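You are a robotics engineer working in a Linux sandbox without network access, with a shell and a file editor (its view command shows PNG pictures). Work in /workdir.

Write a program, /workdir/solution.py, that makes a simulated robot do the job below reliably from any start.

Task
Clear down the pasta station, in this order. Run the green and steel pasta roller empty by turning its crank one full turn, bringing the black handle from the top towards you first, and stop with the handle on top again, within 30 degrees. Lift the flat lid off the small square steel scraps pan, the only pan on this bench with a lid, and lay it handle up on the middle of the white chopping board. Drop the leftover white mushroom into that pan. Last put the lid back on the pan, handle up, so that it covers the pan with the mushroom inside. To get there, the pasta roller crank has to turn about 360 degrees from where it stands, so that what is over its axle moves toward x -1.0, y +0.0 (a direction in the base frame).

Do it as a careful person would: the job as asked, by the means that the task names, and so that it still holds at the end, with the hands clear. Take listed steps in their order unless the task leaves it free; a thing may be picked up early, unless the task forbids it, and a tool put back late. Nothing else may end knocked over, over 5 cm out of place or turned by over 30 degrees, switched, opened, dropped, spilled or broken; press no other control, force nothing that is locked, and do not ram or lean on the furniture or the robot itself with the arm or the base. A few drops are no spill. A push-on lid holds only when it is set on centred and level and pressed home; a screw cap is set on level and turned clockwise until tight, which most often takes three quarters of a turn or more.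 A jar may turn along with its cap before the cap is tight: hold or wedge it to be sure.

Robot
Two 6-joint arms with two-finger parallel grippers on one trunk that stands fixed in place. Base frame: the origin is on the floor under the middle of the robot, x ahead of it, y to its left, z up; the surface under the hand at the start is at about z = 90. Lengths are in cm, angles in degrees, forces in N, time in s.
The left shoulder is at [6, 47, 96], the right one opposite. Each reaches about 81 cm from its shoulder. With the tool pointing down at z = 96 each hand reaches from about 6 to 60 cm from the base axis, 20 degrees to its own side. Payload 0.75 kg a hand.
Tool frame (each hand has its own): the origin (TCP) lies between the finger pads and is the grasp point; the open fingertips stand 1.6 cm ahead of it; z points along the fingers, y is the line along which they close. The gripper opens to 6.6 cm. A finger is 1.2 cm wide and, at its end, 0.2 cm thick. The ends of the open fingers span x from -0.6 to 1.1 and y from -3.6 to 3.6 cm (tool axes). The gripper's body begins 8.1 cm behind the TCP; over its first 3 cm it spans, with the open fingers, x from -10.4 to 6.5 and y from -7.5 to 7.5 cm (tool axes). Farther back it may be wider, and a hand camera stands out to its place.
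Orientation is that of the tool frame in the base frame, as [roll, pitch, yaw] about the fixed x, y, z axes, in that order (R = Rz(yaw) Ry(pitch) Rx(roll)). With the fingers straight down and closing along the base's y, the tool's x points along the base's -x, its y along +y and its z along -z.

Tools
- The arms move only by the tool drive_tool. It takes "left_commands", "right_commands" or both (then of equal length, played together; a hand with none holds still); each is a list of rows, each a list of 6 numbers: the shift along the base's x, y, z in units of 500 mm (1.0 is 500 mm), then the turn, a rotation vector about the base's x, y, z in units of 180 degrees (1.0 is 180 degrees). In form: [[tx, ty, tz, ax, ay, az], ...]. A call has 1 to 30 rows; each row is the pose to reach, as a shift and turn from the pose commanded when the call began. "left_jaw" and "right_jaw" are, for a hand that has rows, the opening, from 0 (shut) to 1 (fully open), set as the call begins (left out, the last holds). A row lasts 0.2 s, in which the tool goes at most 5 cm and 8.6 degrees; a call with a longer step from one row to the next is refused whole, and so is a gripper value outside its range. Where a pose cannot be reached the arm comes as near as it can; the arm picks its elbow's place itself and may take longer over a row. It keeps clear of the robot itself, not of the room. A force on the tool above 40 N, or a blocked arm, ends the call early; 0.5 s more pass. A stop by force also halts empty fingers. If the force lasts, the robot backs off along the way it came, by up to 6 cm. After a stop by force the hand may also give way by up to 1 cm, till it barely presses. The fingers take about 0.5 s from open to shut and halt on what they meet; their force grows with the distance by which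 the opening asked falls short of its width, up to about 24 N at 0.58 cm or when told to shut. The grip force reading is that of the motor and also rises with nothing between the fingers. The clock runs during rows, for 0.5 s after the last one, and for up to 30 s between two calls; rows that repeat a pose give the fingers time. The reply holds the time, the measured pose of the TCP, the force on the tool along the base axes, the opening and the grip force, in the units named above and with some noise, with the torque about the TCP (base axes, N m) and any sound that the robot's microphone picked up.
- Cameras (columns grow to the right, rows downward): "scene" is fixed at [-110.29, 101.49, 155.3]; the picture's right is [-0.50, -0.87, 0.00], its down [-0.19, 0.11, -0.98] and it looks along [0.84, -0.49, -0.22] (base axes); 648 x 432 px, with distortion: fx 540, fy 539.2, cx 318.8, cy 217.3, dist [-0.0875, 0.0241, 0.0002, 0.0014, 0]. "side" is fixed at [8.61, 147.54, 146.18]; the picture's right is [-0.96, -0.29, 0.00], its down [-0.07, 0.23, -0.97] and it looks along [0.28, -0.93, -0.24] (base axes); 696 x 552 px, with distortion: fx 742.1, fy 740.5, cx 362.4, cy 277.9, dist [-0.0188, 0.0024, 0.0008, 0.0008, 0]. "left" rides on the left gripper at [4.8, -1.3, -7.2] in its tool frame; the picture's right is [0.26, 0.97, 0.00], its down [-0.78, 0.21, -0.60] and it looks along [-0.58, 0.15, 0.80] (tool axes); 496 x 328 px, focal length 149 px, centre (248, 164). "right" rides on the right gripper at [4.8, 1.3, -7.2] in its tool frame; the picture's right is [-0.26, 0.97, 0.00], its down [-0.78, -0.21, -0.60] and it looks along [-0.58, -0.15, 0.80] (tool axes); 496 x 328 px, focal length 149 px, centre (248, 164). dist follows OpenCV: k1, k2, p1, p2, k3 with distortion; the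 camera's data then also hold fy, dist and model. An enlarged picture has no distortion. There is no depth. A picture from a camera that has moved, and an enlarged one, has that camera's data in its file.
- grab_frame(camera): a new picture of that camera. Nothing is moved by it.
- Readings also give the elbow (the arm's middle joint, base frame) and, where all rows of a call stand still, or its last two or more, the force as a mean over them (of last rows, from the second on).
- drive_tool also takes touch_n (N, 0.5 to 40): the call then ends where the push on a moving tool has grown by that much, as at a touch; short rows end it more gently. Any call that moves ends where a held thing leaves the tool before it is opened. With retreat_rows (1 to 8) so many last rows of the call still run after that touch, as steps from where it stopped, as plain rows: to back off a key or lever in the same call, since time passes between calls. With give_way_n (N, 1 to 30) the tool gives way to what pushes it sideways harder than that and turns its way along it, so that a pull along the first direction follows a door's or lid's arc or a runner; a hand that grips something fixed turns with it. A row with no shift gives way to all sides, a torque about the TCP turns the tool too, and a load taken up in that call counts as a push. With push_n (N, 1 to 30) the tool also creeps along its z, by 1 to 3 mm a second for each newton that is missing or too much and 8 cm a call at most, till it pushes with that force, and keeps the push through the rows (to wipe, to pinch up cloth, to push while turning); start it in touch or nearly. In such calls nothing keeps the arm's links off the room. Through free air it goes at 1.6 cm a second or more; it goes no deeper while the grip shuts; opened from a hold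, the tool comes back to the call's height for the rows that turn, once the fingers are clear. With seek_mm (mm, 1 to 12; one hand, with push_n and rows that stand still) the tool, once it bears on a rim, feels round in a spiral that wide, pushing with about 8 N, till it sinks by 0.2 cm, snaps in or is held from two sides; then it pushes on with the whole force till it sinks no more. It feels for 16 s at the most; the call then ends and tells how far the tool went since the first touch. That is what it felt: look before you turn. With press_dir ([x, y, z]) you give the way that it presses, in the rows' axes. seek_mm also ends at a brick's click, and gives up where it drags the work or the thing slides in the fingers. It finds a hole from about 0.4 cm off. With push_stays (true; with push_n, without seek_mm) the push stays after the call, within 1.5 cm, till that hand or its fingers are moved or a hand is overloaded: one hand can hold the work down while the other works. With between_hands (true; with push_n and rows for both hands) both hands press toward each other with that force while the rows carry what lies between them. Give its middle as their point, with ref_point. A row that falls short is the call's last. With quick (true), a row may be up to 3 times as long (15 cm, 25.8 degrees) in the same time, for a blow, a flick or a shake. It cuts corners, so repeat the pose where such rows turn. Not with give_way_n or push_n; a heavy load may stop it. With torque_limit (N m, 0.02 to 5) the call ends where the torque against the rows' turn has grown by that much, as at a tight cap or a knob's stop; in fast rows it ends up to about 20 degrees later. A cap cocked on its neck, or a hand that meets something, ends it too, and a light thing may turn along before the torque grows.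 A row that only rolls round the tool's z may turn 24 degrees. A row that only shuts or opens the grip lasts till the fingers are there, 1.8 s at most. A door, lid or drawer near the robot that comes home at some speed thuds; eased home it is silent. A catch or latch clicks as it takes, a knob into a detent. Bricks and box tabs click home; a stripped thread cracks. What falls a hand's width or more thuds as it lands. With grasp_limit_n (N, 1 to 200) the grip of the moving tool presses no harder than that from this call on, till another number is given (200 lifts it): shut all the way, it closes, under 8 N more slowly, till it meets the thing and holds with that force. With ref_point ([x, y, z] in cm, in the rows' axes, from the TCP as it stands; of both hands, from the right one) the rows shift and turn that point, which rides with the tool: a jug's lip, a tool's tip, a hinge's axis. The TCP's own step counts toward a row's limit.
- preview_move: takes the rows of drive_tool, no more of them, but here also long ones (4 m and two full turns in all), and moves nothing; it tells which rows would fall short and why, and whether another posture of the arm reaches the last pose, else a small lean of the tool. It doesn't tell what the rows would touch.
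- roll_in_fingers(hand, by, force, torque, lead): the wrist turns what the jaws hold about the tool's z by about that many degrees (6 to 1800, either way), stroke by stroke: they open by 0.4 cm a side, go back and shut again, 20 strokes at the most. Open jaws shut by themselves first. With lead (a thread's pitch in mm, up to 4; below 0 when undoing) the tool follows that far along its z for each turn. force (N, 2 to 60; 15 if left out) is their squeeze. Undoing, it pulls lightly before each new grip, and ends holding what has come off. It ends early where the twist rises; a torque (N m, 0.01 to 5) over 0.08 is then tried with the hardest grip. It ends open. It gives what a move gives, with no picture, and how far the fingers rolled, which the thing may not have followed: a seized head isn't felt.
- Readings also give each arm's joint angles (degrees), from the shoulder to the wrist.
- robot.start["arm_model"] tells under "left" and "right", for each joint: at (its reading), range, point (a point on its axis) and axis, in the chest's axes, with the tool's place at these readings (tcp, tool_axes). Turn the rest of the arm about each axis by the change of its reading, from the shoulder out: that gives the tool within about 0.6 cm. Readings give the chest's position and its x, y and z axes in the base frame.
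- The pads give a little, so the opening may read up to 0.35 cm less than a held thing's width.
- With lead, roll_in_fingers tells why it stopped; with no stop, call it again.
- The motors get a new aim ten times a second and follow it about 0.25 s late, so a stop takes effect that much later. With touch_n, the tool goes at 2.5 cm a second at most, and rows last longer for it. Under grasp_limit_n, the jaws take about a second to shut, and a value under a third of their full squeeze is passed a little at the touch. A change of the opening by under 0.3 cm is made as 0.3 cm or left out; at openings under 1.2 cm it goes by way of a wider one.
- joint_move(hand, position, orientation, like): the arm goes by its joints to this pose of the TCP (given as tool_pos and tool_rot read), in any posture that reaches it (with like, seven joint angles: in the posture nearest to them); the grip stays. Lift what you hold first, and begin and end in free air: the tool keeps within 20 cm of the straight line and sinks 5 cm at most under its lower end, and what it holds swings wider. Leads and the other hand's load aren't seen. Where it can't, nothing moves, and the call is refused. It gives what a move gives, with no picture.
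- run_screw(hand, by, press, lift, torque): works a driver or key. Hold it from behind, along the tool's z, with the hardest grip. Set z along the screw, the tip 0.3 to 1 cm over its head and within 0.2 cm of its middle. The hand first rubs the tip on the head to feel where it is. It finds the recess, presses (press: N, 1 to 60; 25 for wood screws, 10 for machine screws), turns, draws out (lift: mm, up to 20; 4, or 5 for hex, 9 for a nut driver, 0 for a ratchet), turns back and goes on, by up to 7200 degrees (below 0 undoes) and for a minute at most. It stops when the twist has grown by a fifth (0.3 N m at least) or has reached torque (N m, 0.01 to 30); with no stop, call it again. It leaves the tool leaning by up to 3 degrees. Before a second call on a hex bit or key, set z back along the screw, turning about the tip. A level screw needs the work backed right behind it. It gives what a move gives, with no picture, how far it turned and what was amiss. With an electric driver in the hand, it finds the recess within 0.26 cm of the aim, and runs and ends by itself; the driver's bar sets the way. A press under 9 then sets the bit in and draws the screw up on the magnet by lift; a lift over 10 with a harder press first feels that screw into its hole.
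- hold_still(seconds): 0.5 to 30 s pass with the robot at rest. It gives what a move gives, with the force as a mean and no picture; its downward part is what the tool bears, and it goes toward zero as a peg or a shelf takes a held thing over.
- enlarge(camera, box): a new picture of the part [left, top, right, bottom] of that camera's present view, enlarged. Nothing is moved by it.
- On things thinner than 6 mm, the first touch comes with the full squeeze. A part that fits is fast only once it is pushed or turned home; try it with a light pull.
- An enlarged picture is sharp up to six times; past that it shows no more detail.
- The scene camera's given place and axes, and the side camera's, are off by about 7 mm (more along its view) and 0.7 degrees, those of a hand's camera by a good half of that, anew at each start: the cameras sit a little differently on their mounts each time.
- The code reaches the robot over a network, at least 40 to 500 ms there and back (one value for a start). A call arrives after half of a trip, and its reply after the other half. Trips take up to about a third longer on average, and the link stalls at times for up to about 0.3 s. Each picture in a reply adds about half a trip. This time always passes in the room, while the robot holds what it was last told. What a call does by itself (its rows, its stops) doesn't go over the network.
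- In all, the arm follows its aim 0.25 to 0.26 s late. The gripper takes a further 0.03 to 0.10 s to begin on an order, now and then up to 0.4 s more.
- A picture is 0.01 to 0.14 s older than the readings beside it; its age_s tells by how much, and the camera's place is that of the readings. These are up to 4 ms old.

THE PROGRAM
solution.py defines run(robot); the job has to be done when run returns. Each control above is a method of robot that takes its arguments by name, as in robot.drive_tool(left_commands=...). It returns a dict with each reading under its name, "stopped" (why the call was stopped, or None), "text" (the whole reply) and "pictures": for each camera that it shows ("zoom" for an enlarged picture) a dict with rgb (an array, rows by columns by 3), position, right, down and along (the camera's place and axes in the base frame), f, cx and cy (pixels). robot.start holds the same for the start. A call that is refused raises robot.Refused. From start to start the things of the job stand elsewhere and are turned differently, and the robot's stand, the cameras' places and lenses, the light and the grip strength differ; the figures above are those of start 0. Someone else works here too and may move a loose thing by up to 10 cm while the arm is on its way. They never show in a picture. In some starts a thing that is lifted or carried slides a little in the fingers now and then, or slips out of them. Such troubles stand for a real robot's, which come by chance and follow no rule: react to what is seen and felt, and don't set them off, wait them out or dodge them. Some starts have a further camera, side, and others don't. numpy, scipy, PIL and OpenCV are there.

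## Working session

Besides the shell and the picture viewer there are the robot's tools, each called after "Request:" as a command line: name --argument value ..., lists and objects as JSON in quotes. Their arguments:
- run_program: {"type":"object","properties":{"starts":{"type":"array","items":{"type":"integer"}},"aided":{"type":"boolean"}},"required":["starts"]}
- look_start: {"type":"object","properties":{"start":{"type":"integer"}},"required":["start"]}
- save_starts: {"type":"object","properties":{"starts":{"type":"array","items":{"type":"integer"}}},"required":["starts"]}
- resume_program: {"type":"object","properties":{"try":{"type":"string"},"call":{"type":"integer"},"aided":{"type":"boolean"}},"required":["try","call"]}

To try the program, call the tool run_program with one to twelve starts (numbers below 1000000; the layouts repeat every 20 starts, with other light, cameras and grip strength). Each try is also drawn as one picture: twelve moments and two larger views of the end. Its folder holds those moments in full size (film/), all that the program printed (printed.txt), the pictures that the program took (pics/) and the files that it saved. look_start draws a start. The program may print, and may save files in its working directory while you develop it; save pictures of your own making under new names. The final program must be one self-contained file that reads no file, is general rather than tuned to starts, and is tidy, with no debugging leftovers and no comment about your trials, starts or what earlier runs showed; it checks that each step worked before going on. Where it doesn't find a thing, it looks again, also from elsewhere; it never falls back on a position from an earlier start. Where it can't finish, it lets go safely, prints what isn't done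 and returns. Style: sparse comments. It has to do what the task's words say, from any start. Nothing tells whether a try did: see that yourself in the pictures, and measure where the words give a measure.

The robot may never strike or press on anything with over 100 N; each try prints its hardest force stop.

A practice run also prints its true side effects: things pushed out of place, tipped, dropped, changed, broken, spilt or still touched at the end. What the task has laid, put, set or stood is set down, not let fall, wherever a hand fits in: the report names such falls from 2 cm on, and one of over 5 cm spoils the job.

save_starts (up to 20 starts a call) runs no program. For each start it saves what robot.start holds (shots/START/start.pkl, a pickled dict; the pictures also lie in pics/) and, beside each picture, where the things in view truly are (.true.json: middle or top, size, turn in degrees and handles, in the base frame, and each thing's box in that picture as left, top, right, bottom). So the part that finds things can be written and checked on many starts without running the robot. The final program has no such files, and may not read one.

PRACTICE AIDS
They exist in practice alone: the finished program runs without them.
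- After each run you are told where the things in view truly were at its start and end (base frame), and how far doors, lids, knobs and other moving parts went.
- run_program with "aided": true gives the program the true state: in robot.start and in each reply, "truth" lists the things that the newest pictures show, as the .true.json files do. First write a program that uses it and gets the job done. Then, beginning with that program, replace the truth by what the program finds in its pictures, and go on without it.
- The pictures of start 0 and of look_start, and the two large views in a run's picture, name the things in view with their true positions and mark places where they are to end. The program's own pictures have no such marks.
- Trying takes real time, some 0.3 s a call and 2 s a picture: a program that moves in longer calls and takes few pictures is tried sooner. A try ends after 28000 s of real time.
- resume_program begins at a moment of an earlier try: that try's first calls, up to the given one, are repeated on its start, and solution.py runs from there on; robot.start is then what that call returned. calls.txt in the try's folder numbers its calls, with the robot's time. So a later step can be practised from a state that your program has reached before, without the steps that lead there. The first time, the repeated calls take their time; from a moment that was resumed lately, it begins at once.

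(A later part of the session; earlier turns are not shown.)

View /tmp/m029d.png

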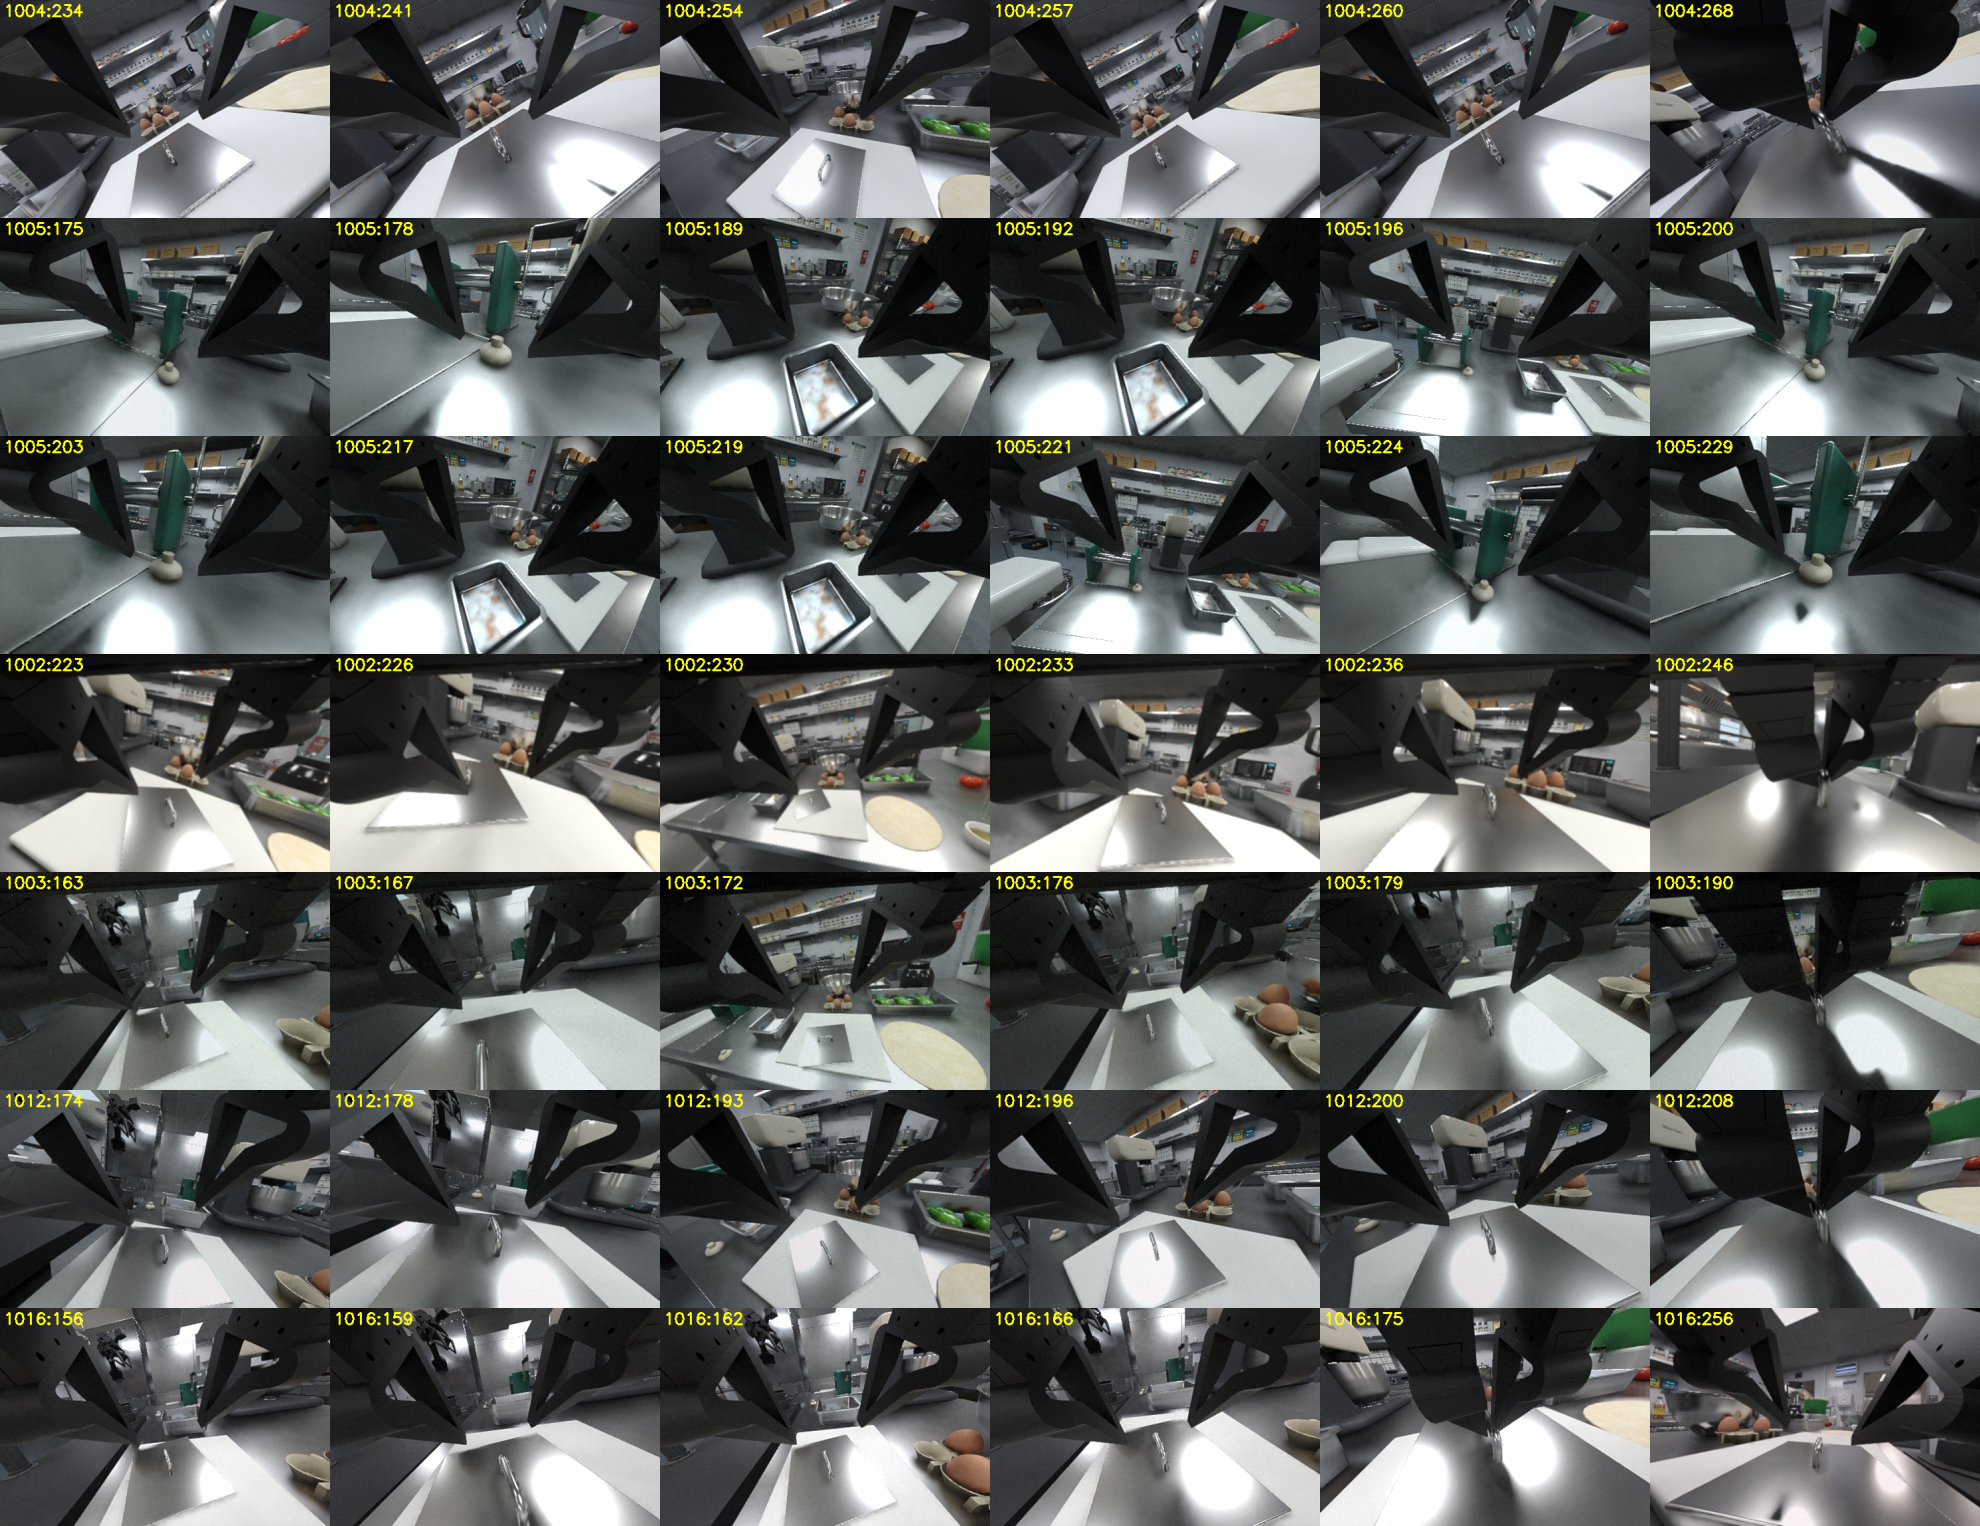

